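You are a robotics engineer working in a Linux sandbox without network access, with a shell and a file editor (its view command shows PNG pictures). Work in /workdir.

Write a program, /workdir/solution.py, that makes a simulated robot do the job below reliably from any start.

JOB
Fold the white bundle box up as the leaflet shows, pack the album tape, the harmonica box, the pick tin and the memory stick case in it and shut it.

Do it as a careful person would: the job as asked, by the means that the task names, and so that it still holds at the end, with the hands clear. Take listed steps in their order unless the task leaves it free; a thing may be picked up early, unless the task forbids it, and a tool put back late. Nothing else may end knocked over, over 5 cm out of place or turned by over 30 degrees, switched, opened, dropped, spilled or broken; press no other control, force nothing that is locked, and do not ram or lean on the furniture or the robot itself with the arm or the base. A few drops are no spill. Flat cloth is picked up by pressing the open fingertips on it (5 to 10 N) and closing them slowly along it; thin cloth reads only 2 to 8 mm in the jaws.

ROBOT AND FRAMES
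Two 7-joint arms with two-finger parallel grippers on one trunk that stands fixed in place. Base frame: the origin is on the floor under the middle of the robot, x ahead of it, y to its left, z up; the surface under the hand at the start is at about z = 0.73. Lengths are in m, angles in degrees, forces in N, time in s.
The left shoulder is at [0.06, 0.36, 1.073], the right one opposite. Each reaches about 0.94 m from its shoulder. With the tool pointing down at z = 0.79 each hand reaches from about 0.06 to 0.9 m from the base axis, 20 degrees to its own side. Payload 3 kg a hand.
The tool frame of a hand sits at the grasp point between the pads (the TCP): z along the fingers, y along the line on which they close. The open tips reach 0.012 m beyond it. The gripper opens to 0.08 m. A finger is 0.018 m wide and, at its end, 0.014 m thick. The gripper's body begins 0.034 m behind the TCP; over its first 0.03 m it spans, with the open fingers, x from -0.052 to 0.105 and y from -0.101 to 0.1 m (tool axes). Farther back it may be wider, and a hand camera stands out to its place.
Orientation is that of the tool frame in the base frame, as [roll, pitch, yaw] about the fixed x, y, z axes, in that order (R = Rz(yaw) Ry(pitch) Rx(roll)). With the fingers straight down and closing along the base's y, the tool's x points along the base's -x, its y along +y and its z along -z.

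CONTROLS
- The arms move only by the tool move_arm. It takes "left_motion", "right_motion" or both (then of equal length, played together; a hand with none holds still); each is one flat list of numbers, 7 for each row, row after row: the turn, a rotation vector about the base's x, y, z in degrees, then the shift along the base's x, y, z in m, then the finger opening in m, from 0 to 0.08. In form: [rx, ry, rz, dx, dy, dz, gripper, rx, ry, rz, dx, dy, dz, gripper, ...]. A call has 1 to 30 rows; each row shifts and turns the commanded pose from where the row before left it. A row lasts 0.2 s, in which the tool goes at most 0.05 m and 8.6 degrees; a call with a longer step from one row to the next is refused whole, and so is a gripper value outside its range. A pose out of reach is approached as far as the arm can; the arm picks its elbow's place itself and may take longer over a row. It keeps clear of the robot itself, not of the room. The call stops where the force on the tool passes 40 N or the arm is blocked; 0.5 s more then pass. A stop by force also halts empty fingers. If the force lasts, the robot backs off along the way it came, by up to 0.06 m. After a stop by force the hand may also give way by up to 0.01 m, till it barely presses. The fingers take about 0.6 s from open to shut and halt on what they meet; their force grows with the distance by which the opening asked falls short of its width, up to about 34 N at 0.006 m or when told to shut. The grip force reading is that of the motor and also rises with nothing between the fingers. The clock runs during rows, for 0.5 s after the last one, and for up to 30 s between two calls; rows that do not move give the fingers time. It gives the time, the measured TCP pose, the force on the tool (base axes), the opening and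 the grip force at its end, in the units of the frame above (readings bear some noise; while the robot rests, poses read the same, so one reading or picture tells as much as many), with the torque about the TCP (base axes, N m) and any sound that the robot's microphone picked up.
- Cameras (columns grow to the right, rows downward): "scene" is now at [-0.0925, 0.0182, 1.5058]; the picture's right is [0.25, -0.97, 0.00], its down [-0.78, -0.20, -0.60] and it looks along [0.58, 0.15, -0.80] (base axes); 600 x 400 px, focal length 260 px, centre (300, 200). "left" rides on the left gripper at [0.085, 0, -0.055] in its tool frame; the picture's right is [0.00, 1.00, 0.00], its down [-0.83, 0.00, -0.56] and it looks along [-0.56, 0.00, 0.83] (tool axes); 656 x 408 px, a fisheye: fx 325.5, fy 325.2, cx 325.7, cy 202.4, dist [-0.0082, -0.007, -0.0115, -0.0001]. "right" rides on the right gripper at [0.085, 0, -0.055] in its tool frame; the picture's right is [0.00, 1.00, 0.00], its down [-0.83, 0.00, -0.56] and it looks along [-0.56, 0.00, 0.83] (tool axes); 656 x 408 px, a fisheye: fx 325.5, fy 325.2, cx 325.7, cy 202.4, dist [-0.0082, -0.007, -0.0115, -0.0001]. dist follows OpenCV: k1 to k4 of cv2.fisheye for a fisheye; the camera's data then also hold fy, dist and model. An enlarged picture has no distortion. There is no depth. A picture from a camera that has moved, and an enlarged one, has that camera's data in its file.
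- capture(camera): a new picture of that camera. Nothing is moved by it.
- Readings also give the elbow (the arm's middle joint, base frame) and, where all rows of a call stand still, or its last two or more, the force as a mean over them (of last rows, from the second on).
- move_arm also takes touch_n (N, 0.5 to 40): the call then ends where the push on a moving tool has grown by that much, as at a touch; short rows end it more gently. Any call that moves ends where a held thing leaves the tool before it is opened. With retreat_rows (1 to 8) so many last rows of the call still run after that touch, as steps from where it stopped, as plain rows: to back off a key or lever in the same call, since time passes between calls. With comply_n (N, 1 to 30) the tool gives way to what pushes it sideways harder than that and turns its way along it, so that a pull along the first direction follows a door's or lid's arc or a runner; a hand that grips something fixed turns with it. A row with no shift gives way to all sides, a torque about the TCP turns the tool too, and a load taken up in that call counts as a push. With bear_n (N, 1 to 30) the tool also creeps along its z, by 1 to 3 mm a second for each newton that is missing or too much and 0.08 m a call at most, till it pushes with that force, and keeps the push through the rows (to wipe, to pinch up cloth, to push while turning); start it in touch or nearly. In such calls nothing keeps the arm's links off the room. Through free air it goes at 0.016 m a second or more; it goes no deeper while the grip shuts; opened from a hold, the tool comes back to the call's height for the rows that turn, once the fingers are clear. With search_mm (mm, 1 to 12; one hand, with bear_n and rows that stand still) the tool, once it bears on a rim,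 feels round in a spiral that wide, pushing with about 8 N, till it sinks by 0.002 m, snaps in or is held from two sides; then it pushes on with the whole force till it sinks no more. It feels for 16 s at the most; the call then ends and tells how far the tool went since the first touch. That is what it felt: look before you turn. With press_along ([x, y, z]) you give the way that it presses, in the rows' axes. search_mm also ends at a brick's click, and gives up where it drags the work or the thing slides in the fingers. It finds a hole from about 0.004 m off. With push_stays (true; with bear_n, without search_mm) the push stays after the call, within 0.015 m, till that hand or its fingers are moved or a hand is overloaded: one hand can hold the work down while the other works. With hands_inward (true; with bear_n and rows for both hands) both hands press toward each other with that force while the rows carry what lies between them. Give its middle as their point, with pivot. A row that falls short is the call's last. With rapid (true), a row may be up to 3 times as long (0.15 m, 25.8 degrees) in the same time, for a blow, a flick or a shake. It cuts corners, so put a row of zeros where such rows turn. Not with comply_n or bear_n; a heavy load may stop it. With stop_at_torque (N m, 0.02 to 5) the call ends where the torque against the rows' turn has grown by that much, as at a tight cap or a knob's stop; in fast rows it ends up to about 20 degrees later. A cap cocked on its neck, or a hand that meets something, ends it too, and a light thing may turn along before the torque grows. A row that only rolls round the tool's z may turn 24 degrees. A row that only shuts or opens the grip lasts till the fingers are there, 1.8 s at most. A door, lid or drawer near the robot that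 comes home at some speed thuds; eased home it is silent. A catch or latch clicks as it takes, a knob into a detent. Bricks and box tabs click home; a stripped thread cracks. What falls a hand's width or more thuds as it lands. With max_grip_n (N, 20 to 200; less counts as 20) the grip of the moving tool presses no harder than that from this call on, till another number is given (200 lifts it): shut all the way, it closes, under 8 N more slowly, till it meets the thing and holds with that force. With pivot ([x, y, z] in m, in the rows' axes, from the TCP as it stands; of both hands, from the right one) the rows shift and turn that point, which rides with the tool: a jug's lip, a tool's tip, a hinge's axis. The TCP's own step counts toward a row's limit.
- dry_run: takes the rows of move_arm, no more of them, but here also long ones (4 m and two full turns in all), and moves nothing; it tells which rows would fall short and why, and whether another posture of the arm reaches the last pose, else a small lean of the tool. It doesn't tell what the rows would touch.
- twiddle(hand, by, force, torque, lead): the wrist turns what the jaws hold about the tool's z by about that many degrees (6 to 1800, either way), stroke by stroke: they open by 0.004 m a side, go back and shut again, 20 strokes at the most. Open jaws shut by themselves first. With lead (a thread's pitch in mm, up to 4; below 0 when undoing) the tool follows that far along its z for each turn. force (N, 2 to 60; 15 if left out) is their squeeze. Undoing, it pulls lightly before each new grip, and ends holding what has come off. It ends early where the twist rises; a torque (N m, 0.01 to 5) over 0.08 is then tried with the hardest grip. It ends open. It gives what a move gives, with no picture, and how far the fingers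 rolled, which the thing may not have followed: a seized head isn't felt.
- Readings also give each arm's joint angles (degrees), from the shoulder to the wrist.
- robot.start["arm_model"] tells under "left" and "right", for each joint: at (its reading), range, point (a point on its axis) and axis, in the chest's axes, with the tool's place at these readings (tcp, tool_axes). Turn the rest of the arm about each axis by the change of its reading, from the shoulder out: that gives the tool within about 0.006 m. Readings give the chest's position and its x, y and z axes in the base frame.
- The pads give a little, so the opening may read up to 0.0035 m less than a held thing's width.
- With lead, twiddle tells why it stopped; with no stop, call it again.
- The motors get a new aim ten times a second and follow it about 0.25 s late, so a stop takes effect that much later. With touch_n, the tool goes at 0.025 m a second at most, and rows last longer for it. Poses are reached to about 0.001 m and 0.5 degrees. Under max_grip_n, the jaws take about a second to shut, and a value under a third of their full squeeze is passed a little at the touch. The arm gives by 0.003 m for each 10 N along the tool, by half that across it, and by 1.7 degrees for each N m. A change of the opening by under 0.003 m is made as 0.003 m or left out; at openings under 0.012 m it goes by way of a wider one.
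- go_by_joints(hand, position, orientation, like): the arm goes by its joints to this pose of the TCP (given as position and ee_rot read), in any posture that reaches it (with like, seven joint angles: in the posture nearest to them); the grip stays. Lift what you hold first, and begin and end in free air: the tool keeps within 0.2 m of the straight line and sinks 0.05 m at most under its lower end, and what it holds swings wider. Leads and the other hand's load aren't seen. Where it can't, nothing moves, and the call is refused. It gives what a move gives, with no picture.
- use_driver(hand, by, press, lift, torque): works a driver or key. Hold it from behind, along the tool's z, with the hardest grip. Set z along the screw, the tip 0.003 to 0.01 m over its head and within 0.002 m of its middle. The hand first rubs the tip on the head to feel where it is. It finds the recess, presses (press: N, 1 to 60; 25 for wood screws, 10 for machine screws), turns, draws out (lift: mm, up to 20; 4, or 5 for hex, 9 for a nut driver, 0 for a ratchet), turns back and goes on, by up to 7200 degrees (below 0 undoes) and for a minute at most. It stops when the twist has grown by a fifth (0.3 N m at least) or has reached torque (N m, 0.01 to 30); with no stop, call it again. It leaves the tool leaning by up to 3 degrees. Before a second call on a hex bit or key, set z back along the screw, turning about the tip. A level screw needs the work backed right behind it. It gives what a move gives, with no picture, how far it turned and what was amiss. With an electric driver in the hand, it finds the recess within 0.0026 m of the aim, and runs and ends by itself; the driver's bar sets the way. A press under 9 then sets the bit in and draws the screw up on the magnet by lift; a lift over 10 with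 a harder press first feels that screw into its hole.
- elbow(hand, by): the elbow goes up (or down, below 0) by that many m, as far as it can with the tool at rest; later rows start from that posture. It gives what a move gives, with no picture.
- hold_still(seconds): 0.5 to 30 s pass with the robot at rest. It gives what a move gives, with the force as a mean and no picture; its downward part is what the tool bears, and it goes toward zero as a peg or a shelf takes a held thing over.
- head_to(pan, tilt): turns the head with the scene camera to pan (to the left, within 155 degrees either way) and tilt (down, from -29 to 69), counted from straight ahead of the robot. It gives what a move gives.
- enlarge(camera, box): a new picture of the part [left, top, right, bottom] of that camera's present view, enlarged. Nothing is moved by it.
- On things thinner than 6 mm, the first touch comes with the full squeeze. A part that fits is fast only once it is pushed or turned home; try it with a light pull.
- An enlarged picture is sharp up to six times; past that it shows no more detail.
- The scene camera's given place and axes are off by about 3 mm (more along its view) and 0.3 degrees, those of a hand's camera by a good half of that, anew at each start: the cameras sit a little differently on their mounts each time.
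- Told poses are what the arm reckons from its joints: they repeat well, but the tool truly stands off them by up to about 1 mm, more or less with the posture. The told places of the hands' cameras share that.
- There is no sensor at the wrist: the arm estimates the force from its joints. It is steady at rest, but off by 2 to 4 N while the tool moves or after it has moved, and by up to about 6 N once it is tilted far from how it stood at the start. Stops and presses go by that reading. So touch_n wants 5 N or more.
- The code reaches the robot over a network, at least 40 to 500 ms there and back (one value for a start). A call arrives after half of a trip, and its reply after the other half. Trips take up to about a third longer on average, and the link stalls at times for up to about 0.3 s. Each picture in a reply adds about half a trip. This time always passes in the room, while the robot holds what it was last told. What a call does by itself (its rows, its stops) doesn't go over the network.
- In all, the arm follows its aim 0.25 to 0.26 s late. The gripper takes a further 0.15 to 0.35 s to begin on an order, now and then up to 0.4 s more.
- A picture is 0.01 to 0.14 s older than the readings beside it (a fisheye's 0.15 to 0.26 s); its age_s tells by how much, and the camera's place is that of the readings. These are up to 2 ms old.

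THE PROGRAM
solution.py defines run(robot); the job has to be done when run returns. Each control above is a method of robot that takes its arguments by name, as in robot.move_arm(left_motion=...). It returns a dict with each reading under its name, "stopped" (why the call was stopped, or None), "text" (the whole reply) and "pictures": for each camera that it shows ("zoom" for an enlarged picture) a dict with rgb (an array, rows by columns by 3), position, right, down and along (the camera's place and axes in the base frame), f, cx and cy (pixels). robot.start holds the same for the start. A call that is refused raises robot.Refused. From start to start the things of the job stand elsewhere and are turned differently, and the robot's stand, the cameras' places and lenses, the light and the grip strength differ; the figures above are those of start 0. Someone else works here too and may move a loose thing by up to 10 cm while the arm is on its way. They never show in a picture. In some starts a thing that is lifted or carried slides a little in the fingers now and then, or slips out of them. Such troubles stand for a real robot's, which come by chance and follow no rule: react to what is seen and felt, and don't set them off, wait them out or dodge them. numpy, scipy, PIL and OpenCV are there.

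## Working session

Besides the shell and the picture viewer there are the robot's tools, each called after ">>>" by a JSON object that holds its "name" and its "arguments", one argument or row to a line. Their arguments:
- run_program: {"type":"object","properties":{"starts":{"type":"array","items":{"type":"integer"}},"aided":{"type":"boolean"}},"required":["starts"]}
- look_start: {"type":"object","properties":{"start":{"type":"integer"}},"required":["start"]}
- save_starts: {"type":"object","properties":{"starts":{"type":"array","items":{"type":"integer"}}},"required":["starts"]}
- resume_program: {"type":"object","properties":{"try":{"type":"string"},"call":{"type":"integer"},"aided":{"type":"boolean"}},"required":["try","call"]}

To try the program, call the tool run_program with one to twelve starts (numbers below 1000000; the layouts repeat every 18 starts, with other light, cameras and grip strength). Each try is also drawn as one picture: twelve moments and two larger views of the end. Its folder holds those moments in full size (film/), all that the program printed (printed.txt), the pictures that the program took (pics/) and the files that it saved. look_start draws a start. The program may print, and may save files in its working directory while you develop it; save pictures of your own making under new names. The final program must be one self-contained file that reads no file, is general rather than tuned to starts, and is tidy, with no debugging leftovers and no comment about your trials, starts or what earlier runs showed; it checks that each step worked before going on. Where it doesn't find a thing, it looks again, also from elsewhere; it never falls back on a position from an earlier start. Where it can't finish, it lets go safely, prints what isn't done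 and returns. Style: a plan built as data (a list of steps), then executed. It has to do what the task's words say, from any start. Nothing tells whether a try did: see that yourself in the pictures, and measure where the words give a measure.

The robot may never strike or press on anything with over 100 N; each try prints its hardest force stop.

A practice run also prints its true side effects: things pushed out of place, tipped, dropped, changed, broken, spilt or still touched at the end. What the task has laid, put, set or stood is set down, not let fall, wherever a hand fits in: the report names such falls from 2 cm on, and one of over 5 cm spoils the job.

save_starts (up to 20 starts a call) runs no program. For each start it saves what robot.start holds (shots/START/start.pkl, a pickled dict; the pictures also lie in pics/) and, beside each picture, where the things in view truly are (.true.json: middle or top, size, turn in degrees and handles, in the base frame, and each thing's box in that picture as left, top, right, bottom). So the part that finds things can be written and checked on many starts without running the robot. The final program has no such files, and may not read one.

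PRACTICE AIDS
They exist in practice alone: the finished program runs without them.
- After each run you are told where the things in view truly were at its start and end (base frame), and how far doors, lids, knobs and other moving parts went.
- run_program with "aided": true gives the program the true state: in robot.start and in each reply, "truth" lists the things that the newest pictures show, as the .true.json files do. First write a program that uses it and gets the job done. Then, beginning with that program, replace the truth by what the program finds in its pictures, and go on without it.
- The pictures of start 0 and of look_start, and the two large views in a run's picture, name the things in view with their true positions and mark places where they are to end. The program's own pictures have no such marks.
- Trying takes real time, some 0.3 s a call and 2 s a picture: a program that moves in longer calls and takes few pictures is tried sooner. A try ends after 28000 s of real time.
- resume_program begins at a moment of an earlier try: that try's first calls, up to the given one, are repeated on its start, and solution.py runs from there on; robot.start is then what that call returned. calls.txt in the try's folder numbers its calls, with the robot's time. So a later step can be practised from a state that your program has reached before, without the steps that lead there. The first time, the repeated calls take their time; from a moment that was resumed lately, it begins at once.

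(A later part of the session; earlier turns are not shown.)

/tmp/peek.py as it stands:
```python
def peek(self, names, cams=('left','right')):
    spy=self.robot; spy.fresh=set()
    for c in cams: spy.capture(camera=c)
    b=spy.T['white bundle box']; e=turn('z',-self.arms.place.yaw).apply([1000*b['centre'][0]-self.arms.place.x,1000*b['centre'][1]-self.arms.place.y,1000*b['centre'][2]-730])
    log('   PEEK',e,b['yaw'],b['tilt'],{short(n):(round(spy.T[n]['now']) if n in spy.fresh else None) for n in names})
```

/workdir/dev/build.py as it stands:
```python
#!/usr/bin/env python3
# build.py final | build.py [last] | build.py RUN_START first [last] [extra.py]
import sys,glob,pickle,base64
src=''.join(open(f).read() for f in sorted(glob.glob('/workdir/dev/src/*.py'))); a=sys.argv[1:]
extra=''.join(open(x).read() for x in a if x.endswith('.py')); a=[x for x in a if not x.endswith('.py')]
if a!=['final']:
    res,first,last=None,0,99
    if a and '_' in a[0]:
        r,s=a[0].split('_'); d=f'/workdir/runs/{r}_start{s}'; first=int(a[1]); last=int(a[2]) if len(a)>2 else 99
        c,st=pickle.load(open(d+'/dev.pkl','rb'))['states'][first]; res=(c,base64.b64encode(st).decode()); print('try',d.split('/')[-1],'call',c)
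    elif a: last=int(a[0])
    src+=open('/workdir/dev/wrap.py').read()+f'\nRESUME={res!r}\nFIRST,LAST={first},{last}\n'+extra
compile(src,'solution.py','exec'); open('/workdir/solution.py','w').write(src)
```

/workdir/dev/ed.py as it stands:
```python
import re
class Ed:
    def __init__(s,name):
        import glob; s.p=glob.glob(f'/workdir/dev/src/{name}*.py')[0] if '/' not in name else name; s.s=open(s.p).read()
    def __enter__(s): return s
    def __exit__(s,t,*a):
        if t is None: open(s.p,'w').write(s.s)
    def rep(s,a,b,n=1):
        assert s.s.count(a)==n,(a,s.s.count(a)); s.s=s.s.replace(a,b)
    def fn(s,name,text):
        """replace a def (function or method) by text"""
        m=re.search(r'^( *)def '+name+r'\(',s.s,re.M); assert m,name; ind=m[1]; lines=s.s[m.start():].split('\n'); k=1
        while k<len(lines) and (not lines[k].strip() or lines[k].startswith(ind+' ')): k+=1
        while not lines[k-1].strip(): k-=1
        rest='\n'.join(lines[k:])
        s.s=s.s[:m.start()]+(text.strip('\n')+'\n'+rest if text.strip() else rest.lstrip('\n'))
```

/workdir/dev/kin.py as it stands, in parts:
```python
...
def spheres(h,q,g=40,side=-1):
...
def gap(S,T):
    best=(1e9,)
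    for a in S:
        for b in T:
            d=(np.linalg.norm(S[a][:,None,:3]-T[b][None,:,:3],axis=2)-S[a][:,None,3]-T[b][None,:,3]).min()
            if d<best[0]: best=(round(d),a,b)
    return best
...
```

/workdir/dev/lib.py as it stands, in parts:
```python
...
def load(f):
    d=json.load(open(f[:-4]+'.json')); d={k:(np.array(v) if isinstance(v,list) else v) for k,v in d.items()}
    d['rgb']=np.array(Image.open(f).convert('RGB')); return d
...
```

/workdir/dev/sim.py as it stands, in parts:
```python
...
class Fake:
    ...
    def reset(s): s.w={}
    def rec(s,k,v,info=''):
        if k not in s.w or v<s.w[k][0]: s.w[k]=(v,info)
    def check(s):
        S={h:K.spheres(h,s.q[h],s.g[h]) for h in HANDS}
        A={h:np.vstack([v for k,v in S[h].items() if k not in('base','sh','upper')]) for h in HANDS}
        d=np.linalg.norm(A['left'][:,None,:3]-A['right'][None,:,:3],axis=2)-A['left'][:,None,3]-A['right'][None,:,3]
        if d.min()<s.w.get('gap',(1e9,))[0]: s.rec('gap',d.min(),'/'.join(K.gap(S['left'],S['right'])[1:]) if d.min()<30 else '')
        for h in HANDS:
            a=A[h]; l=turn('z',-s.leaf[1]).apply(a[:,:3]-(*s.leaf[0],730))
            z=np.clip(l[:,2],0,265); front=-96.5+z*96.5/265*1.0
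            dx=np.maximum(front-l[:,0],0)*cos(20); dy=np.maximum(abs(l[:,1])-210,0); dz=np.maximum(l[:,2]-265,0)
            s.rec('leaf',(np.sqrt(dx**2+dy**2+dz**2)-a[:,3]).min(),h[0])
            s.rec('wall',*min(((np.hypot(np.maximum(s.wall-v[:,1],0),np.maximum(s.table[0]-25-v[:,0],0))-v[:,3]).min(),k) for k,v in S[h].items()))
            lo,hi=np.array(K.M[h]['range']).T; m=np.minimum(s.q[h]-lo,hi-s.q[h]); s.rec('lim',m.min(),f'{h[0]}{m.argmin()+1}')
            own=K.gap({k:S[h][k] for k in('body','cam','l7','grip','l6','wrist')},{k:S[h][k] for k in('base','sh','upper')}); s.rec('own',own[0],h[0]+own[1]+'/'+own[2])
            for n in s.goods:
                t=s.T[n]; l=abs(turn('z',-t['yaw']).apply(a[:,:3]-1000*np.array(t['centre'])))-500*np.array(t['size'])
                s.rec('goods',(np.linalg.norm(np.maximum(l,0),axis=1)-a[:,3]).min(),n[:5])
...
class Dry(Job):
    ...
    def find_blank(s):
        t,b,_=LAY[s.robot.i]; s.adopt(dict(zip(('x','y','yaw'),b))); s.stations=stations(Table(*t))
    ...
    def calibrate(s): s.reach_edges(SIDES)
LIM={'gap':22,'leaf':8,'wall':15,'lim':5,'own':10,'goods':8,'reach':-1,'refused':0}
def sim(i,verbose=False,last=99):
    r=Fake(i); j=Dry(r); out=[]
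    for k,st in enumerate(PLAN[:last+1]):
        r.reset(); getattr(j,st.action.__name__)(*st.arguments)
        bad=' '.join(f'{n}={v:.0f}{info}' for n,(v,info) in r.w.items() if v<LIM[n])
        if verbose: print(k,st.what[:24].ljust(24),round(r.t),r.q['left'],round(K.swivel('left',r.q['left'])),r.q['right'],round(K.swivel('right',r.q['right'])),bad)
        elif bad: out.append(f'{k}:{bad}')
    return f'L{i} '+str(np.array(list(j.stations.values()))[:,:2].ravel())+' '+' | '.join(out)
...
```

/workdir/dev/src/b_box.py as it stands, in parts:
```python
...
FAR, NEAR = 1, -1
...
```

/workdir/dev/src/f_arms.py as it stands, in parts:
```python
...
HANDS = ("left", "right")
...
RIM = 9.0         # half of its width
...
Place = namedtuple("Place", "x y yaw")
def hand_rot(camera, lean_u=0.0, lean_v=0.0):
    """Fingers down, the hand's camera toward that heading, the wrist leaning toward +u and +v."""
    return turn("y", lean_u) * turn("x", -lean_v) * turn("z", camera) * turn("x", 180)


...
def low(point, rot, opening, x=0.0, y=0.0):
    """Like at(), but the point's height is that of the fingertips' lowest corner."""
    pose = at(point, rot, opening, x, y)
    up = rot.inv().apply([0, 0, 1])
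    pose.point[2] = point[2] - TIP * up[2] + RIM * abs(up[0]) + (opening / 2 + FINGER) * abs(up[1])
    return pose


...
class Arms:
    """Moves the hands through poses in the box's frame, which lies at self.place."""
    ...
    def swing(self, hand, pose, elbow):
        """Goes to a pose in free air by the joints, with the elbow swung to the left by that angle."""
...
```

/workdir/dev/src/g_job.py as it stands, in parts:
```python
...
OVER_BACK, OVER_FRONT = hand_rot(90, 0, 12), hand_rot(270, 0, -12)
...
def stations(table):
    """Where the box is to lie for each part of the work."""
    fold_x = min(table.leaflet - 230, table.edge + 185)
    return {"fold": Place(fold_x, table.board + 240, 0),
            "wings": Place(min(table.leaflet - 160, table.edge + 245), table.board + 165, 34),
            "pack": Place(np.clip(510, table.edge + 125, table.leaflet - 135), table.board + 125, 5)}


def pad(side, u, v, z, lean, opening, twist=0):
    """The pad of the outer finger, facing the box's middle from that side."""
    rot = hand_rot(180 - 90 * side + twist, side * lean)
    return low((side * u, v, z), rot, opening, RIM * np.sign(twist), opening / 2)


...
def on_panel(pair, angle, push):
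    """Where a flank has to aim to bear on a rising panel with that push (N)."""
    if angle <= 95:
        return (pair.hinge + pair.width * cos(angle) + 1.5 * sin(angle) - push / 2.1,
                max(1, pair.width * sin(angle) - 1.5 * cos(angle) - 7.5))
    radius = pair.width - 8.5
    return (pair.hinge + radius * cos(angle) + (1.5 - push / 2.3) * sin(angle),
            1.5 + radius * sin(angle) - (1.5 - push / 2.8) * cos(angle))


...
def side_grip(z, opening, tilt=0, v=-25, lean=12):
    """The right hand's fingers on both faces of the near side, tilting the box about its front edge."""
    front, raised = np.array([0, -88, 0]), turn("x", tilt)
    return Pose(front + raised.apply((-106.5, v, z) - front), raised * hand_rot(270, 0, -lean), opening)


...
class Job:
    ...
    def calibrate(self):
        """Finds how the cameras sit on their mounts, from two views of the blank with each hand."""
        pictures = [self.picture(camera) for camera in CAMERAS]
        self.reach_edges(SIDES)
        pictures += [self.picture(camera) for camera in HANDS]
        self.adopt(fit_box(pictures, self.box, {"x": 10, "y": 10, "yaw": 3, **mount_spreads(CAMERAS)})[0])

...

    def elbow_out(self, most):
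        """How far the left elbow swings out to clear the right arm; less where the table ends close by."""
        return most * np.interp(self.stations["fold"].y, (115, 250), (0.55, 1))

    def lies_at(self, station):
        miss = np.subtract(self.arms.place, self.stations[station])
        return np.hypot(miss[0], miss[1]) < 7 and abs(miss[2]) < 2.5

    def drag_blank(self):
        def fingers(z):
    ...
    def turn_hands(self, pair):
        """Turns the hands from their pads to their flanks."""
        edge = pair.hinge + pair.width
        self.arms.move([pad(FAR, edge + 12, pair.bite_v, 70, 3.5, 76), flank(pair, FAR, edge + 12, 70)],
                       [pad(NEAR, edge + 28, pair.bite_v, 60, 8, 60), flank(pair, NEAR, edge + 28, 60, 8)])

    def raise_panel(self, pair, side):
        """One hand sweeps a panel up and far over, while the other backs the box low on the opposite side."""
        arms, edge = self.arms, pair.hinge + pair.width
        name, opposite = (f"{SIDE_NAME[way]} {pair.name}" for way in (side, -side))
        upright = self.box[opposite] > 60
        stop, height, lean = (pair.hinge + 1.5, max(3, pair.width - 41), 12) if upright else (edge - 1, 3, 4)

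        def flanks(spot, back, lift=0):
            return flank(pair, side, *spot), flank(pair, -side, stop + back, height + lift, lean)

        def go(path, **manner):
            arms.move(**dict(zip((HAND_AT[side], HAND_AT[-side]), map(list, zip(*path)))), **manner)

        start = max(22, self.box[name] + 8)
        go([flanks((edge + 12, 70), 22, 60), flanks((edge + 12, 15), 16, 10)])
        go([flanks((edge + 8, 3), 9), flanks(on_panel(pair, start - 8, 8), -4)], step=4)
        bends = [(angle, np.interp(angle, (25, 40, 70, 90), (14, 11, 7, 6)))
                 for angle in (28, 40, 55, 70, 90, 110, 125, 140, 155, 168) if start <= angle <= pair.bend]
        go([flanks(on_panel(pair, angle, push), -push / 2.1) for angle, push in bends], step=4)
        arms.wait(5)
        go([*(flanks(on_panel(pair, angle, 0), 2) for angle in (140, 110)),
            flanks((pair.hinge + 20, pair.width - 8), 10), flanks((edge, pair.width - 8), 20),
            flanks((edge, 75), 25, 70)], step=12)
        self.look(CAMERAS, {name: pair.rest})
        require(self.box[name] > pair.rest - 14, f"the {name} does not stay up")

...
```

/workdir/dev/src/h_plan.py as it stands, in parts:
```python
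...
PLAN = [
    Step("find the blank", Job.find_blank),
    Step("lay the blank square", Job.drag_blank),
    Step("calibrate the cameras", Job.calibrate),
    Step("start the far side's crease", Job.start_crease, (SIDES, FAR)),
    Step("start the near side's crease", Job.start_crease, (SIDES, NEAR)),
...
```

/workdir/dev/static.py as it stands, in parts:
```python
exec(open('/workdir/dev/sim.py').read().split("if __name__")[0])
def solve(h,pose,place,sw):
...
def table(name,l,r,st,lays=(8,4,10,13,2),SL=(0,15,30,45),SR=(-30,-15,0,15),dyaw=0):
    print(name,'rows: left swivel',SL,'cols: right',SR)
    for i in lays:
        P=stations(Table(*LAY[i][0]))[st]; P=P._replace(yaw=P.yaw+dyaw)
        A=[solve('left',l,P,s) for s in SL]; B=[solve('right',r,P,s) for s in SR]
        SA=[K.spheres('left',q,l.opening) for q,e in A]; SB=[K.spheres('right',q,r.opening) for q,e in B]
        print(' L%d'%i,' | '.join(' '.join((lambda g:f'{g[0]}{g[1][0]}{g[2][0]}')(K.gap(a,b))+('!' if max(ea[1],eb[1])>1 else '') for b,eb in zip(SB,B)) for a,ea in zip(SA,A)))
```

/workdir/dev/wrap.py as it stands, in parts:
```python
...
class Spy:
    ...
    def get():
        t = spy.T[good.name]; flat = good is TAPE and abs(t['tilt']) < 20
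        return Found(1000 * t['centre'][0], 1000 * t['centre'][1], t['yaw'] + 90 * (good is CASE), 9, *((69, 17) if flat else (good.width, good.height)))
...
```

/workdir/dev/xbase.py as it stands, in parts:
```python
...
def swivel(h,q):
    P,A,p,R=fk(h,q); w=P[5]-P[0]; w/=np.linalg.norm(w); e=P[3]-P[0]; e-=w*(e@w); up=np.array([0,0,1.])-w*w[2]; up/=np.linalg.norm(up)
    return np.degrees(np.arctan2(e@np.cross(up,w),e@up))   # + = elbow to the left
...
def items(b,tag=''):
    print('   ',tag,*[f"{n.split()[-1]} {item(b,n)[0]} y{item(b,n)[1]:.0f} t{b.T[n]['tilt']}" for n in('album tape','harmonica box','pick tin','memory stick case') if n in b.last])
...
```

View /tmp/a.png

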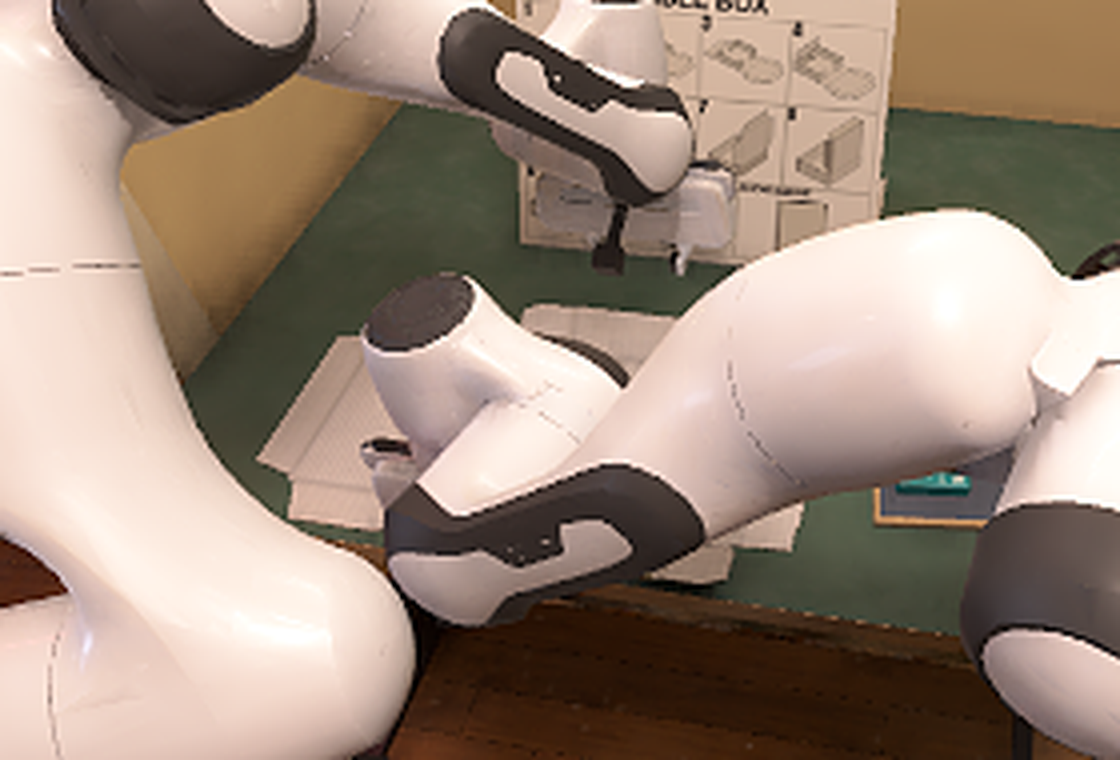

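```bash
cd /workdir/dev; export OMP_NUM_THREADS=1; python3 - <<'E'
from ed import Ed
with Ed('g_') as e:
    e.rep('''        bends = [(angle, np.interp(angle, (25, 40, 70, 90), (14, 11, 7, 6)))
                 for angle in (28, 40, 55, 70, 90, 110, 125, 140, 155, 168) if start <= angle <= pair.bend]
        go([flanks(on_panel(pair, angle, push), -push / 2.1) for angle, push in bends], step=4)
''','''        go([flanks((*on_panel(pair, angle, push), lean), -push / 2.1)
            for angle, push, lean in SWEEP if start <= angle <= pair.bend], step=4, spin=3)
''')
    e.rep("stop, height, lean = (pair","stop, height, tilt = (pair")
    e.rep("height + lift, lean)","height + lift, tilt)")
    e.rep('''

def require(''','''# A rising panel's angle, the push on it (N) and the hand's lean, which keeps the floor from lifting.
SWEEP = [(28, 14, 2), (40, 11, -4), (55, 9, -9), (70, 7, -12), (90, 6, -12), (110, 6, -4),
         (125, 6, 4), (140, 6, 4), (155, 6, 4), (168, 6, 4)]


def require(''')
E
cat > /tmp/x.py <<'E'
move0=Arms.move
def move(s,left=None,right=None,**k):
    if k.get('spin')==3 and isinstance(left,list):
        for a,b in zip(left,right): move0(s,a,b,**k); peek(s.robot.job,('far side','near side'))
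    else: move0(s,left,right,**k)
Arms.move=move
E
./build.py 083_8 6 7 /tmp/peek.py /tmp/x.py
```

```text
try 083_start8 call 59
```

>>> {"name": "resume_program", "arguments": {
  "try": "083_start8",
  "call": 59,
  "aided": true
}}

```text
start 8: the program ran to its end; ended at 126 s after 62 calls; force stops 0; side effects: none; picture: runs/084_start8/film.png
truly, at the start (base frame, m): white bundle box middle [0.561, 0.267, 0.731], turned -2.0 degrees; album tape middle [0.572, -0.175, 0.773], turned -173.0 degrees; white bundle box inside top [0.562, 0.269, 0.733], turned -2.0 degrees; harmonica box middle [0.561, -0.085, 0.751], turned -173.0 degrees; pick tin middle [0.599, 0.005, 0.748], turned -173.0 degrees; memory stick case middle [0.505, -0.007, 0.747], turned -173.0 degrees; bundle goods board middle [0.56, -0.08, 0.742], turned -173.0 degrees; white bundle box front wall middle [0.558, 0.155, 0.731], turned to -0.0 degrees (shut 90.0, open 0.0); white bundle box wall top middle [0.557, 0.126, 0.731], turned to -0.0 degrees (shut 90.0, open 0.0); white bundle box left side middle [0.429, 0.271, 0.731], turned to 0.0 degrees (shut 90.0, open 0.0); white bundle box back wall middle [0.565, 0.379, 0.731], turned to -0.0 degrees (shut 90.0, open 0.0); white bundle box right side middle [0.694, 0.263, 0.731], turned to 0.0 degrees (shut 90.0, open 0.0); white bundle box inner wall middle [0.556, 0.097, 0.731], turned to -0.0 degrees (shut 90.0, open 0.0); white bundle box left front ear middle [0.426, 0.158, 0.731], turned to -0.0 degrees (shut 90.0, open 0.0); white bundle box right front ear middle [0.69, 0.15, 0.731], turned to -0.0 degrees (shut 90.0, open 0.0); white bundle box left back ear middle [0.433, 0.383, 0.731], turned to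 0.0 degrees (shut 90.0, open 0.0)
truly, at the end (base frame, m): white bundle box middle [0.52, 0.308, 0.732], turned 0.0 degrees; album tape middle [0.572, -0.175, 0.773], turned -173.0 degrees; white bundle box inside top [0.52, 0.31, 0.733], turned 0.0 degrees; harmonica box middle [0.561, -0.085, 0.751], turned -173.0 degrees; pick tin middle [0.599, 0.005, 0.748], turned -173.0 degrees; memory stick case middle [0.505, -0.007, 0.747], turned -173.0 degrees; white bundle box right side middle [0.631, 0.309, 0.757], turned to 81.5 degrees (shut 90.0, open 0.0); white bundle box left side middle [0.408, 0.308, 0.756], turned to 75.7 degrees (shut 90.0, open 0.0); white bundle box right back ear middle [0.631, 0.42, 0.757], turned to -0.6 degrees (shut 90.0, open 0.0); white bundle box left back ear middle [0.407, 0.419, 0.756], turned to 0.1 degrees (shut 90.0, open 0.0); white bundle box right front ear middle [0.631, 0.196, 0.757], turned to -0.6 degrees (shut 90.0, open 0.0); white bundle box left front ear middle [0.408, 0.195, 0.756], turned to 0.1 degrees (shut 90.0, open 0.0); white bundle box back wall middle [0.52, 0.42, 0.731], turned to -0.0 degrees (shut 90.0, open 0.0); white bundle box front wall middle [0.521, 0.196, 0.732], turned to 0.1 degrees (shut 90.0, open 0.0); box leaflet middle [0.879, 0.3, 0.863], turned -89.0 degrees; white bundle box wall top middle [0.521, 0.167, 0.732], turned to 0.2 degrees (shut 90.0, open 0.0)
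truly, parts that move: white bundle box front wall turns from 90 (shut) to 0 (open) degrees: -0 at the start, -0 to 0.1 on the way, 0.1 at the end; white bundle box wall top turns from 90 (shut) to 0 (open) degrees: -0 at the start, -0 to 0.2 on the way, 0.2 at the end; white bundle box left side turns from 90 (shut) to 0 (open) degrees: 0 at the start, 0 to 130.6 on the way, 75.7 at the end; white bundle box back wall turns from 90 (shut) to 0 (open) degrees: -0 at the start, -0 to 0.3 on the way, -0 at the end; white bundle box right side turns from 90 (shut) to 0 (open) degrees: 0 at the start, 0 to 140 on the way, 81.5 at the end; white bundle box inner wall turns from 90 (shut) to 0 (open) degrees: -0 at the start, -0 to -0 on the way, 0 at the end; white bundle box left front ear turns from 90 (shut) to 0 (open) degrees: -0 at the start, -0 to 0.1 on the way, 0.1 at the end; white bundle box right front ear turns from 90 (shut) to 0 (open) degrees: -0 at the start, -8.2 to -0 on the way, -0.6 at the end
6 99 err 1.4 -0.4 yaw 0.1/0 fs=82~0/82
7 126 err 1.7 -0.3 yaw 0.2/0 ns=74~0/76
```

```bash
cd /workdir; cut -c1-200 runs/084_start8/log.txt | tail -50
```

```text
== 6 raise the far side (call 59)
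   60 move t76.2 l p[179.2  14.9  28.9] f[ 0.9 -0.9  1.4] g59.8 r p[-182.3   15.1   25.1] f[-1.2 -0.8 -0.3] g59.8 
   61 move t78.3 l p[163.6  15.5  19.1] f[ 5.3 -0.5  0.7] g60.0 r p[-165.8   15.9   14.9] f[-6.1  0.4 -1.4] g60.0 
   62 move t79.7 l p[158.6  15.2  30.2] f[12.  -2.4  2.8] g60.0 r p[-165.6   16.5   15.4] f[-10.2  -0.3  -1.2] g60.0 
   PEEK [-0.2  2.4  1. ] 0.0 0 {'fs': 33, 'ns': 13}
   65 move t81.0 l p[151.8  15.6  39.5] f[ 9.5 -0.8  2.2] g60.0 r p[-165.6   16.5   15. ] f[-8.3  0.2 -1.5] g60.0 
   PEEK [-0.2  2.4  1. ] 0.0 0 {'fs': 45, 'ns': 12}
   68 move t82.6 l p[141.1  15.8  49.2] f[ 7.1 -0.6  2.9] g60.0 r p[-165.2   16.    15. ] f[-6.6  0.3 -1.2] g60.0 
   PEEK [-0.2  2.4  1. ] 0.0 0 {'fs': 61, 'ns': 12}
   71 move t84.1 l p[128.9  15.7  54.9] f[ 4.8 -1.4  0.4] g60.0 r p[-164.6   15.6   15.1] f[-4.8  0.  -1.7] g60.0 
   PEEK [0.8 2.4 1. ] 0.0 0 {'fs': 77, 'ns': 12}
   74 move t85.9 l p[111.4  15.7  57.7] f[ 4.6 -0.2 -1.4] g60.0 r p[-164.2   15.5   15. ] f[-4.   0.  -1.7] g59.8 
   PEEK [1.8 2.4 2. ] 0.0 0 {'fs': 97, 'ns': 13}
   77 move t87.4 l p[99.4 14.9 55. ] f[ 3.7 -0.1  1.4] g59.8 r p[-164.4   15.2   15.2] f[-3.1 -0.4 -0.5] g59.8 
   PEEK [0.8 2.4 1. ] 0.0 0 {'fs': 114, 'ns': 12}
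   80 move t88.8 l p[90.5 15.4 49.1] f[3.  0.5 1.7] g59.8 r p[-164.4   15.1   15.1] f[-3.5 -0.7  0. ] g59.8 
   PEEK [0.8 2.4 1. ] 0.0 0 {'fs': 129, 'ns': 12}
   83 move t90.1 l p[84.3 15.4 44. ] f[ 8.5 -1.7  6.7] g59.8 r p[-165.3   15.2   15.2] f[-4.6 -0.9  0.6] g59.8 
   PEEK [-0.2  2.4  1. ] 0.0 0 {'fs': 138, 'ns': 13}
   86 hold t95.9 l p[83.3 15.5 43. ] f[ 6.7 -1.5  5. ] g59.8 r p[-165.3   15.3   15.2] f[-4.7 -0.8  0.7] g59.8 
   87 move t99.4 l p[166.   15.4  87.4] f[ 0.2 -0.  -0.1] g59.8 r p[-191.2   15.    85.4] f[ 0.2 -2.6 -1.3] g59.8 
   LOOK 90 err 1.4 -0.4 yaw 0.1/0 fs=82~0/82
== 7 raise the near side (call 90)
   91 move t101.9 l p[134.4  15.2  33.6] f[0.2 1.7 0.6] g59.8 r p[-178.4   15.    27.1] f[-0.  -2.5 -0.8] g59.8 
   92 move t104.1 l p[116.7  15.6  24.6] f[5.2 0.4 2.6] g59.8 r p[-164.9   15.9   15.7] f[-4.7 -1.5 -0.6] g59.8 
   93 move t105.4 l p[114.4  15.1  25.9] f[5.9 0.8 2.1] g59.8 r p[-158.1   15.9   26.7] f[-5.4 -2.2 -1.8] g59.8 
   PEEK [4.6 1.4 2. ] 0.0 0 {'fs': 126, 'ns': 23}
   96 move t106.8 l p[115.7  14.9  25.5] f[6.8 1.1 1.8] g59.8 r p[-152.9   15.7   36.2] f[-6.1 -3.  -1.5] g59.8 
   PEEK [7.6 1.4 4. ] 0.0 1 {'fs': 131, 'ns': 27}
   99 move t108.3 l p[116.8  15.6  25.7] f[7.5 0.8 2.1] g59.8 r p[-143.8   16.3   45.9] f[-8.7 -2.4 -0.3] g59.8 
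   PEEK [10.6  1.4  4. ] 0.0 1 {'fs': 135, 'ns': 39}
   102 move t110.0 l p[116.7  15.2  25.7] f[5.  0.3 3. ] g59.8 r p[-130.1   16.    53.1] f[-5.6 -2.7 -3. ] g59.8 
   PEEK [10.6  1.4  2. ] 0.0 0 {'fs': 134, 'ns': 60}
   105 move t112.1 l p[117.2  15.2  26.1] f[3.5 0.3 3. ] g59.8 r p[-112.4   16.4   58.8] f[-3.7 -3.   1. ] g59.8 
   PEEK [10.6  1.4  1. ] 0.0 0 {'fs': 132, 'ns': 82}
   108 move t113.7 l p[117.2  15.2  26.1] f[3.2 0.4 3.4] g59.8 r p[-101.    15.7   53.7] f[-3.6 -1.7 -1.3] g59.8 
   PEEK [10.6  1.4  1. ] 0.0 0 {'fs': 132, 'ns': 96}
   111 move t115.0 l p[117.2  15.2  26.1] f[3.4 0.6 3. ] g60.0 r p[-92.1  15.9  49. ] f[-3.  -0.9  0.8] g59.8 
   PEEK [10.6  1.4  1. ] 0.0 0 {'fs': 132, 'ns': 113}
   114 move t116.5 l p[117.2  15.2  26.1] f[3.1 0.8 4.1] g59.8 r p[-83.1  16.   41.8] f[-2.2 -1.7  1.7] g59.8 
   PEEK [10.6  1.4  1. ] 0.0 0 {'fs': 132, 'ns': 130}
   117 hold t122.3 l p[117.2  15.2  26.1] f[3.2 0.5 3.6] g59.8 r p[-82.9  15.9  41.7] f[-1.7 -1.6  1.4] g59.8 
   118 move t125.8 l p[143.1  15.1  94. ] f[-0.4  0.9  1.5] g59.8 r p[-166.5   14.8   86.8] f[ 0.4 -1.9 -1.7] g59.8 
   LOOK 121 err 1.7 -0.3 yaw 0.2/0 ns=74~0/76
```

```bash
cd /workdir/dev; export OMP_NUM_THREADS=1; python3 - <<'E'
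from ed import Ed
with Ed('g_') as e:
    e.rep("(pair.hinge + 1.5, max(3, pair.width - 41), 12) if upright","(pair.hinge - 3, max(3, pair.width - 44), 8) if upright")
    e.rep("go([flanks((edge + 12, 70), 22, 60), flanks((edge + 12, 15), 16, 10)])","go([flanks((edge + 12, 70), 28, 60), flanks((edge + 12, 15), 20, 10)])")
    e.rep("flanks((edge + 8, 3), 9)","flanks((edge + 8, 3), 12)")
    e.rep('''flanks((pair.hinge + 20, pair.width - 8), 10), flanks((edge, pair.width - 8), 20),
            flanks((edge, 75), 25, 70)]''','''flanks((pair.hinge + 20, pair.width - 8), 12), flanks((edge, pair.width - 8), 25),
            flanks((edge, 75), 30, 70)]''')
with Ed('/workdir/dev/sim.py') as e:
    e.rep('''        for h in HANDS:
            a=A[h];''','''        g=K.gap({k:S['left'][k] for k in('base','sh','upper')},{k:v for k,v in S['right'].items() if k not in('base','sh','upper','fingers')}); s.rec('sh',g[0],g[1]+'/'+g[2])
        for h in HANDS:
            a=A[h];''')
    e.rep("LIM={'gap':22,","LIM={'sh':22,'gap':20,")
    e.rep("if v<LIM[n])","if v<LIM[n] and (k,n)!=(15,'gap'))")
E
time python3 sim.py all
```

```text
L0 [522. 256. 592. 181. 510. 141.] 7:gap=-32fore/l7 | 22:gap=-12fore/l7
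L1 [434. 200. 501. 125. 510.  85.] 7:gap=-13fore/l7 | 22:gap=-3wrist/l7
L2 [486.  84. 553.   9. 510. -31.] 7:gap=-25fore/l7 | 22:gap=-3wrist/l7
L3 [450. 176. 520. 101. 510.  61.] 7:gap=-16fore/l7 | 22:gap=-3wrist/l7
L4 [402. 280. 472. 205. 497. 165.] 2:sh=-20sh/l7 | 3:sh=12sh/l7 | 4:sh=19sh/l7 | 5:sh=-35sh/l7 | 6:sh=-20sh/l7 | 7:gap=-11fore/l7 sh=-4sh/l7 | 19:sh=16sh/l7 | 20:sh=-38sh/l7 | 21:sh=-37sh/l7 | 22:gap=-5wrist/l7 sh=-29sh/l7 | 23:sh=0sh/l7 | 24:wall=7l7 | 25:wall=9l7
L5 [470. 116. 540.  41. 510.   1.] 7:gap=-22fore/l7 | 10:wall=11elbow | 22:gap=-3wrist/l7
L6 [482. 196. 549. 121. 510.  81.] 7:gap=-21fore/l7 | 22:gap=-4wrist/l7
L7 [410. 252. 480. 177. 505. 137.] 2:sh=-2sh/l7 | 5:sh=-15sh/l7 | 6:sh=-2sh/l7 | 7:gap=-10fore/l7 sh=14sh/l7 | 20:sh=-14sh/l7 | 21:sh=-15sh/l7 | 22:gap=-4wrist/l7 sh=-9sh/l7 | 23:sh=21sh/l7
L8 [518. 304. 588. 229. 510. 189.] 3:gap=19fore/l7 | 4:gap=14fore/l7 | 7:gap=-34fore/l7 | 22:reach=-52r gap=4fore/l7 lim=0r4
L9 [514. 248. 584. 173. 510. 133.] 7:gap=-30fore/l7 | 22:gap=-10fore/l7
L10 [550. 248. 620. 173. 529. 133.] 3:gap=20fore/l7 | 4:gap=17fore/l7 | 7:gap=-38fore/l7 | 22:gap=-15fore/l7
L11 [522. 160. 592.  85. 510.  45.] 7:gap=-31fore/l7 | 22:gap=-8fore/l7
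L12 [526. 256. 596. 181. 529. 141.] 7:gap=-33fore/l7 | 22:gap=-13fore/l7
L13 [462. 116. 532.  41. 510.   1.] 7:gap=-20fore/l7 | 22:gap=-3wrist/l7
L14 [498. 140. 568.  65. 510.  25.] 7:gap=-26fore/l7 | 22:gap=-4fore/l7
L15 [462. 264. 532. 189. 510. 149.] 7:gap=-20fore/l7 | 20:sh=18sh/l7 | 22:gap=-7fore/l7
L16 [482. 148. 549.  73. 510.  33.] 7:gap=-23fore/l7 | 22:gap=-4wrist/l7
L17 [538. 220. 608. 145. 529. 105.] 7:gap=-34fore/l7 | 22:gap=-12fore/l7
real	0m46.118s
user	1m27.530s
sys	0m0.113s
```

```bash
cd /workdir/dev; export OMP_NUM_THREADS=1; cat > jg.py <<'E'
import pickle,sys,numpy as np,kin as K
np.set_printoptions(precision=0,suppress=True,linewidth=200)
r,s=sys.argv[1].split('_'); a,b=int(sys.argv[2]),int(sys.argv[3])
for c,r in pickle.load(open(f'/workdir/runs/{r}_start{s}/dev.pkl','rb'))['joints']:
    if a<=c<=b:
        ql,qr=np.array(r['left_joint angles']),np.array(r['right_joint angles'])
        print(c,ql,qr,round(K.swivel('left',ql)),round(K.swivel('right',qr)),K.gap(K.spheres('left',ql,1000*r['left_opening']),K.spheres('right',qr,1000*r['right_opening'])))
E
python3 jg.py 084_8 70 120; python3 sim.py 8 | sed -n 6,9p
```

```text
71 [-20.  36.  20. 122. -43.  15.  36.] [68. 60. -1. 74. -4. 44. 70.] 12 1 (44, 'fore', 'l7')
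74 [-21.  34.  20. 126. -45.  14.  38.] [68. 60. -1. 74. -4. 44. 70.] 11 1 (30, 'fore', 'l7')
77 [-26.  34.  27. 124. -38.  24.  31.] [68. 60. -1. 74. -4. 44. 70.] 15 1 (44, 'wrist', 'wrist')
80 [-28.  36.  30. 121. -32.  34.  26.] [68. 60. -1. 74. -4. 44. 70.] 18 1 (58, 'wrist', 'wrist')
83 [-28.  36.  30. 122. -33.  33.  26.] [68. 60. -1. 74. -4. 44. 70.] 17 1 (52, 'wrist', 'wrist')
86 [-28.  36.  29. 122. -33.  33.  26.] [68. 60. -1. 74. -4. 44. 70.] 17 1 (52, 'wrist', 'wrist')
87 [-26.  41.  32. 105. -29.  46.  22.] [70. 50. -1. 82. -4. 47. 71.] 20 1 (95, 'base', 'cam')
91 [-24.  46.  29. 105. -28.  50.  21.] [69. 58. -1. 77. -4. 44. 71.] 21 1 (99, 'base', 'cam')
92 [-25.  45.  29. 109. -28.  46.  22.] [68. 60. -1. 74. -4. 44. 70.] 20 1 (103, 'wrist', 'wrist')
93 [-25.  44.  29. 109. -28.  46.  22.] [66. 60.  0. 72. -2. 47. 68.] 20 0 (83, 'fore', 'l7')
96 [-25.  44.  29. 109. -28.  46.  22.] [63. 61.  4. 69.  1. 52. 64.] 20 -3 (52, 'fore', 'l7')
99 [-25.  45.  29. 109. -28.  46.  22.] [60. 63.  6. 63.  3. 58. 60.] 20 -5 (23, 'fore', 'l7')
102 [-25.  45.  29. 109. -28.  46.  22.] [58. 65.  7. 58.  5. 64. 59.] 20 -7 (-2, 'fore', 'l7')
105 [-13.  41.  16. 110. -15.  44.  13.] [57. 67.  7. 52.  5. 66. 58.] 11 -7 (-7, 'fore', 'l7')
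108 [-13.  41.  16. 110. -15.  44.  13.] [60. 65.  4. 58.  1. 59. 60.] 11 -3 (9, 'fore', 'l7')
111 [-13.  41.  16. 110. -15.  44.  13.] [63. 63. -1. 63. -3. 52. 64.] 11 1 (35, 'fore', 'l7')
114 [-13.  41.  16. 110. -15.  44.  13.] [62. 66. -1. 60. -3. 53. 64.] 11 1 (31, 'fore', 'l7')
117 [-13.  41.  16. 110. -15.  44.  13.] [62. 66. -1. 60. -3. 53. 64.] 11 1 (31, 'fore', 'l7')
118 [-13.  36.  18. 105. -12.  53.  11.] [68. 52. -1. 78. -4. 48. 70.] 10 0 (104, 'fore', 'l7')
5 turn the hands for the s 77 [-26.  44.  33. 102. -31.  48.  22.] 22 [73. 50. -4. 83. -6. 44. 75.] 3 
6 raise the far side       99 [-28.  42.  34. 105. -31.  47.  23.] 22 [71. 49. -2. 82. -3. 47. 72.] 1 
7 raise the near side      121 [-29.  40.  35. 107. -29.  50.  22.] 22 [68. 51. -1. 79. -4. 48. 70.] 1 gap=-34fore/l7
8 hold the floor down      139 [-71.  27.  57. 135. -19.  35. -90.] 22 [ 47.  62.   7.  74.   3.  35. -43.] -6 
```

```bash
cd /workdir/dev; export OMP_NUM_THREADS=1; python3 - <<'E'
from ed import Ed
with Ed('g_') as e:
    e.rep("(pair.hinge - 3, max(3, pair.width - 44), 8) if upright","(pair.hinge - 3, 3, 20) if upright")
    e.fn('flank','''
def flank(pair, side, u, z, lean=4):
    """Both fingers' narrow faces, facing the box's middle from that side."""
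    return low((side * u, pair.sweep_v + side * pair.stagger, z), hand_rot(180, side * lean), 76, side * RIM)
''')
    e.rep("sweep_v sweep_opening","sweep_v stagger")
    e.rep("-20, 15, 60, 32,","-20, 0, 28, 32,")
    e.rep("-25, 235, 30, 20,","-25, 236, 8, 20,")
    e.rep("(55, 9, -9), (70, 7, -12), (90, 6, -12), (110, 6, -4),\n         (125, 6, 4), (140, 6, 4), (155, 6, 4), (168, 6, 4)]","(55, 9, -8), (70, 7, -10), (90, 6, -9), (110, 6, 0),\n         (125, 6, 7), (140, 6, 10), (155, 6, 10), (168, 6, 10)]")
E
cat > scan.py <<'E'
import sys; A=sys.argv; sys.argv=['x']; exec(open('/workdir/dev/sim.py').read().split("if __name__")[0])
def part(i,first,last,el,dst=None):
    r=Fake(i); j=Dry(r); j.find_blank(); j.elbow_out=lambda most: el
    st='fold' if first<10 else 'wings'; P=Place(*(np.array(j.stations[st])+(dst or (0,0,0)))); j.arms.place=P; j.box.update({'far side':14,'near side':12})
    if st=='fold': j.arms.move(low((70,160,130),hand_rot(180,0,10),0), low((-20,-105,130),hand_rot(180),0))
    else: j.arms.move(low((110,180,170),OVER_BACK,30),side_grip(130,30))
    r.reset(); w={}
    for k in range(first,last+1):
        s=PLAN[k]; r.reset(); getattr(j,s.action.__name__)(*s.arguments)
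        for n in('gap','sh','reach','wall','leaf','lim'):
            if n not in w or r.w[n][0]<w[n][0]: w[n]=(r.w[n][0],k)
    return ' '.join(f'{n}={v:.0f}@{k}' for n,(v,k) in w.items() if v<LIM[n]+(8 if n in('gap','sh') else 0))
def job(a): return f'L{a[0]} {a[1]} el{a[3]} {a[4:] or ""}: '+part(*a)
if __name__=='__main__':
    from multiprocessing import Pool
    for l in Pool(2).imap(job,eval(A[1])): print(l)
E
python3 scan.py "[(i,f,l,el) for f,l in((2,7),(17,22)) for i in (4,7,1,15,13,8,10) for el in(0,10,20,32)]"
```

```text
L4 2 el0 : gap=1@3 sh=3@5
L4 2 el10 : gap=15@3 sh=-1@5
L4 2 el20 : gap=22@3 sh=-15@2
L4 2 el32 : gap=26@3 sh=-22@5
L7 2 el0 : gap=1@3 sh=21@5
L7 2 el10 : gap=17@3 sh=15@2
L7 2 el20 : gap=23@3 sh=1@2
L7 2 el32 : sh=-3@5
L1 2 el0 : gap=3@3
L1 2 el10 : gap=21@3
L1 2 el20 : gap=23@3
L1 2 el32 : 
L15 2 el0 : gap=11@3
L15 2 el10 : gap=19@3
L15 2 el20 : gap=22@3
L15 2 el32 : gap=23@3
L13 2 el0 : gap=4@4
L13 2 el10 : gap=22@3
L13 2 el20 : gap=25@3
L13 2 el32 : 
L8 2 el0 : gap=4@2
L8 2 el10 : gap=15@4
L8 2 el20 : gap=9@4
L8 2 el32 : gap=14@4
L10 2 el0 : gap=10@7
L10 2 el10 : gap=7@4
L10 2 el20 : gap=7@4
L10 2 el32 : gap=17@4
L4 17 el0 : gap=14@19 sh=-18@20
L4 17 el10 : gap=25@18 sh=-34@20
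L4 17 el20 : sh=-31@20
L4 17 el32 : sh=-27@21 wall=-18@19
L7 17 el0 : gap=11@19 sh=2@20
L7 17 el10 : sh=-10@20
L7 17 el20 : sh=-8@21
L7 17 el32 : sh=-3@21
L1 17 el0 : gap=8@19
L1 17 el10 : 
L1 17 el20 : 
L1 17 el32 : wall=-24@19
L15 17 el0 : gap=11@19
L15 17 el10 : gap=18@18
L15 17 el20 : sh=23@20
L15 17 el32 : sh=23@20
L13 17 el0 : gap=11@19
L13 17 el10 : 
L13 17 el20 : 
L13 17 el32 : wall=-19@19
L8 17 el0 : gap=11@19 reach=-17@22
L8 17 el10 : gap=12@19 reach=-17@22
L8 17 el20 : gap=21@18 reach=-17@22
L8 17 el32 : reach=-17@22
L10 17 el0 : gap=9@19
L10 17 el10 : gap=14@18
L10 17 el20 : gap=26@18
L10 17 el32 : 
```

```bash
cd /workdir/dev; export OMP_NUM_THREADS=1; python3 - <<'E'
from ed import Ed
with Ed('g_') as e:
    e.rep("radius = pair.width - 8.5\n","radius = pair.width - np.interp(angle, (140, 168), (8.5, 19))\n")
    e.rep("(155, 6, 10), (168, 6, 10)]","(155, 8, 13), (168, 10, 13)]")
    e.fn('elbow_out','''
    def elbow_out(self, most):
        """How far the left elbow swings out to clear the right arm; less where the table ends close by."""
        return self.roomy(10, most * np.interp(self.stations["fold"].y, (115, 250), (0.55, 1)))

    def roomy(self, tight, wide):
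        """A measure that is kept tight where the right hand has to work close to the left shoulder."""
        return np.interp(self.stations["fold"].x, (400, 450), (tight, wide))
''')
    e.fn('reach_edges','''
    def beside_near_edge(self, pair, v, z, twist=0):
        return pad(NEAR, pair.hinge + pair.width + self.roomy(10, 30), v, z, self.roomy(0, 8), 60, twist)

    def reach_edges(self, pair):
        self.arms.swing("left", pad(FAR, pair.hinge + pair.width + 13, pair.bite_v, 85, 3.5, 76), self.elbow_out(pair.elbow))
        self.arms.swing("right", self.beside_near_edge(pair, pair.bite_v - 90, 85, pair.twist), -5)
        self.arms.move(right=self.beside_near_edge(pair, pair.bite_v, 50, pair.twist))
''')
    e.rep('''[pad(NEAR, edge + 28, pair.bite_v, 60, 8, 60), flank(pair, NEAR, edge + 28, 60, 8)])''',
          '''[self.beside_near_edge(pair, pair.bite_v, 45), flank(pair, NEAR, edge + 8, 45, self.roomy(0, 6))])''')
    e.rep('''        stop, height, tilt = (pair.hinge - 3, 3, 20) if upright else (edge - 1, 3, 4)

        def flanks(spot, back, lift=0):
            return flank(pair, side, *spot), flank(pair, -side, stop + back, height + lift, tilt)
''','''        stop, tilt, clear = (pair.hinge - 3, 20, 28) if upright else (edge - 1, 0, 9)

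        def flanks(spot, back, z=3):
            return flank(pair, side, *spot), flank(pair, -side, stop + back, z, tilt)
''')
    e.rep('''        go([flanks((edge + 12, 70), 28, 60), flanks((edge + 12, 15), 20, 10)])
        go([flanks((edge + 8, 3), 12), flanks(on_panel(pair, start - 8, 8), -4)], step=4)
''','''        go([flanks((edge + 8, 55, 0), clear, 60), flanks((edge + 8, 12, 0), clear, 12)])
        go([flanks((edge + 6, 3, 0), 9), flanks((*on_panel(pair, start - 8, 8), 2), -4)], step=4)
''')
    e.rep('''        go([*(flanks(on_panel(pair, angle, 0), 2) for angle in (140, 110)),
            flanks((pair.hinge + 20, pair.width - 8), 12), flanks((edge, pair.width - 8), 25),
            flanks((edge, 75), 30, 70)], step=12)
''','''        go([*(flanks((*on_panel(pair, angle, 0), 7), 2) for angle in (140, 110)),
            flanks((pair.hinge + 20, pair.width - 8), 9), flanks((edge - 12, pair.width - 8), clear),
            flanks((edge - 12, 70), clear, 60)], step=12)
''')
with Ed('/workdir/dev/scan.py') as e:
    e.rep("j.elbow_out=lambda most: el","j.elbow_out=j.elbow_out if el is None else (lambda most: el)")
E
python3 scan.py "[(i,f,l,el) for f,l in((2,7),(17,22)) for i in (4,7) for el in(5,10,15,20)]+[(i,f,l,None) for f,l in((2,7),(17,22)) for i in (1,3,15,13,8,10)]"
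```

```text
L4 2 el5 : gap=12@3 sh=22@4
L4 2 el10 : gap=21@3 sh=22@4
L4 2 el15 : gap=22@3 sh=22@4
L4 2 el20 : gap=22@3 sh=22@4
L7 2 el5 : gap=13@3
L7 2 el10 : gap=23@3
L7 2 el15 : gap=22@3
L7 2 el20 : gap=23@3
L4 17 el5 : gap=14@18 sh=-4@22
L4 17 el10 : gap=25@18 sh=-10@22
L4 17 el15 : sh=-9@22
L4 17 el20 : sh=-9@22
L7 17 el5 : gap=16@18 sh=13@22
L7 17 el10 : sh=8@22
L7 17 el15 : sh=9@22
L7 17 el20 : sh=8@22
L1 2 elNone : gap=24@3
L3 2 elNone : gap=26@3
L15 2 elNone : gap=23@3
L13 2 elNone : gap=24@3
L8 2 elNone : gap=14@4
L10 2 elNone : gap=17@4
L1 17 elNone : 
L3 17 elNone : 
L15 17 elNone : 
L13 17 elNone : 
L8 17 elNone : gap=20@21 reach=-200@22 lim=0@22
L10 17 elNone : gap=24@21
```

```bash
cd /workdir/dev; export OMP_NUM_THREADS=1; python3 - <<'E'
from ed import Ed
with Ed('g_') as e:
    e.fn('stations','''
def stations(table):
    """Where the box is to lie for each part of the work."""
    wings_x = min(table.leaflet - 160, table.edge + 254)
    return {"fold": Place(min(table.leaflet - 230, table.edge + 185), table.board + 240, 0),
            "wings": Place(wings_x, table.board + 158, np.interp(wings_x, (470, 520, 590), (14, 34, 40))),
            "pack": Place(np.clip(510, table.edge + 125, table.leaflet - 135), table.board + 125, 5)}
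''')
E
python3 sim.py all
```

```text
L0 [522. 256. 592. 174. 510. 141.] 
L1 [434. 200. 504. 118. 510.  85.] 
L2 [486.  84. 556.   2. 510. -31.] 
L3 [450. 176. 520.  94. 510.  61.] 
L4 [402. 280. 472. 198. 497. 165.] 18:gap=19wrist/l7 | 19:gap=14wrist/l7 | 21:sh=21base/cam | 22:reach=-166r lim=0r4 | 23:reach=-340r lim=0r2 | 24:wall=7l7 lim=0r2 reach=-336r | 25:reach=-326r leaf=-18r wall=9l7 lim=0r2 goods=-6album | 26:reach=-332r leaf=-24r lim=0r2 | 27:reach=-345r leaf=-29r lim=0r2 | 28:reach=-391r leaf=-30r lim=0r2 | 29:reach=-436r leaf=1r lim=0r2 | 30:reach=-360r leaf=-21r lim=0r2 | 31:reach=-347r lim=0r2
L5 [470. 116. 540.  34. 510.   1.] 10:wall=11elbow
L6 [482. 196. 552. 114. 510.  81.] 
L7 [410. 252. 480. 170. 505. 137.] 18:gap=17wrist/l7 | 19:gap=17wrist/l7 | 21:gap=15wrist/l7
L8 [518. 304. 588. 222. 510. 189.] 3:gap=19fore/l7 | 4:gap=14fore/l7
L9 [514. 248. 584. 166. 510. 133.] 
L10 [550. 248. 620. 166. 529. 133.] 3:gap=20fore/l7 | 4:gap=17fore/l7
L11 [522. 160. 592.  78. 510.  45.] 
L12 [526. 256. 596. 174. 529. 141.] 
L13 [462. 116. 532.  34. 510.   1.] 
L14 [498. 140. 568.  58. 510.  25.] 
L15 [462. 264. 532. 182. 510. 149.] 
L16 [482. 148. 552.  66. 510.  33.] 
L17 [538. 220. 608. 138. 529. 105.] 
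```

```bash
cd /workdir/dev; export OMP_NUM_THREADS=1; python3 scan.py "[(i,17,22,el,(0,dy,dw)) for i in (4,7) for el in(10,18) for dy,dw in((-14,4),(-14,8),(-10,12),(-8,16))]"
```

```text
L4 17 el10 ((0, -14, 4),): gap=15@19 sh=17@21
L4 17 el10 ((0, -14, 8),): gap=15@21 sh=17@21
L4 17 el10 ((0, -10, 12),): gap=17@21 sh=10@21
L4 17 el10 ((0, -8, 16),): gap=22@18 sh=-1@22
L4 17 el18 ((0, -14, 4),): gap=17@21 sh=17@21
L4 17 el18 ((0, -14, 8),): gap=24@18 sh=17@21
L4 17 el18 ((0, -10, 12),): sh=5@22
L4 17 el18 ((0, -8, 16),): sh=-2@22
L7 17 el10 ((0, -14, 4),): gap=15@21
L7 17 el10 ((0, -14, 8),): gap=18@21 sh=27@22
L7 17 el10 ((0, -10, 12),): gap=25@18 sh=18@22
L7 17 el10 ((0, -8, 16),): sh=15@22
L7 17 el18 ((0, -14, 4),): gap=26@18
L7 17 el18 ((0, -14, 8),): sh=22@20
L7 17 el18 ((0, -10, 12),): sh=16@20
L7 17 el18 ((0, -8, 16),): sh=16@22
```

```bash
cd /workdir/dev; export OMP_NUM_THREADS=1; python3 - <<'E'
from ed import Ed
with Ed('g_') as e:
    e.rep('''    return {"fold"''','''    wings_yaw = np.interp(wings_x, (475, 520, 590), (22, 34, 40))
    return {"fold"''')
    e.rep("table.board + 158, np.interp(wings_x, (470, 520, 590), (14, 34, 40)))","table.board + 121 + wings_yaw, wings_yaw)")
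    e.rep("self.roomy(10, most","self.roomy(17, most")
E
python3 sim.py 4,7,8,1; ./build.py
```

```text
L4 [402. 280. 472. 183. 497. 165.] 21:sh=17base/cam | 22:sh=18base/cam | 24:wall=7l7 | 25:wall=9l7
L7 [410. 252. 480. 156. 505. 137.] 
L8 [518. 304. 588. 225. 510. 189.] 3:gap=19fore/l7 | 4:gap=14fore/l7
L1 [434. 200. 504. 111. 510.  85.] 
```

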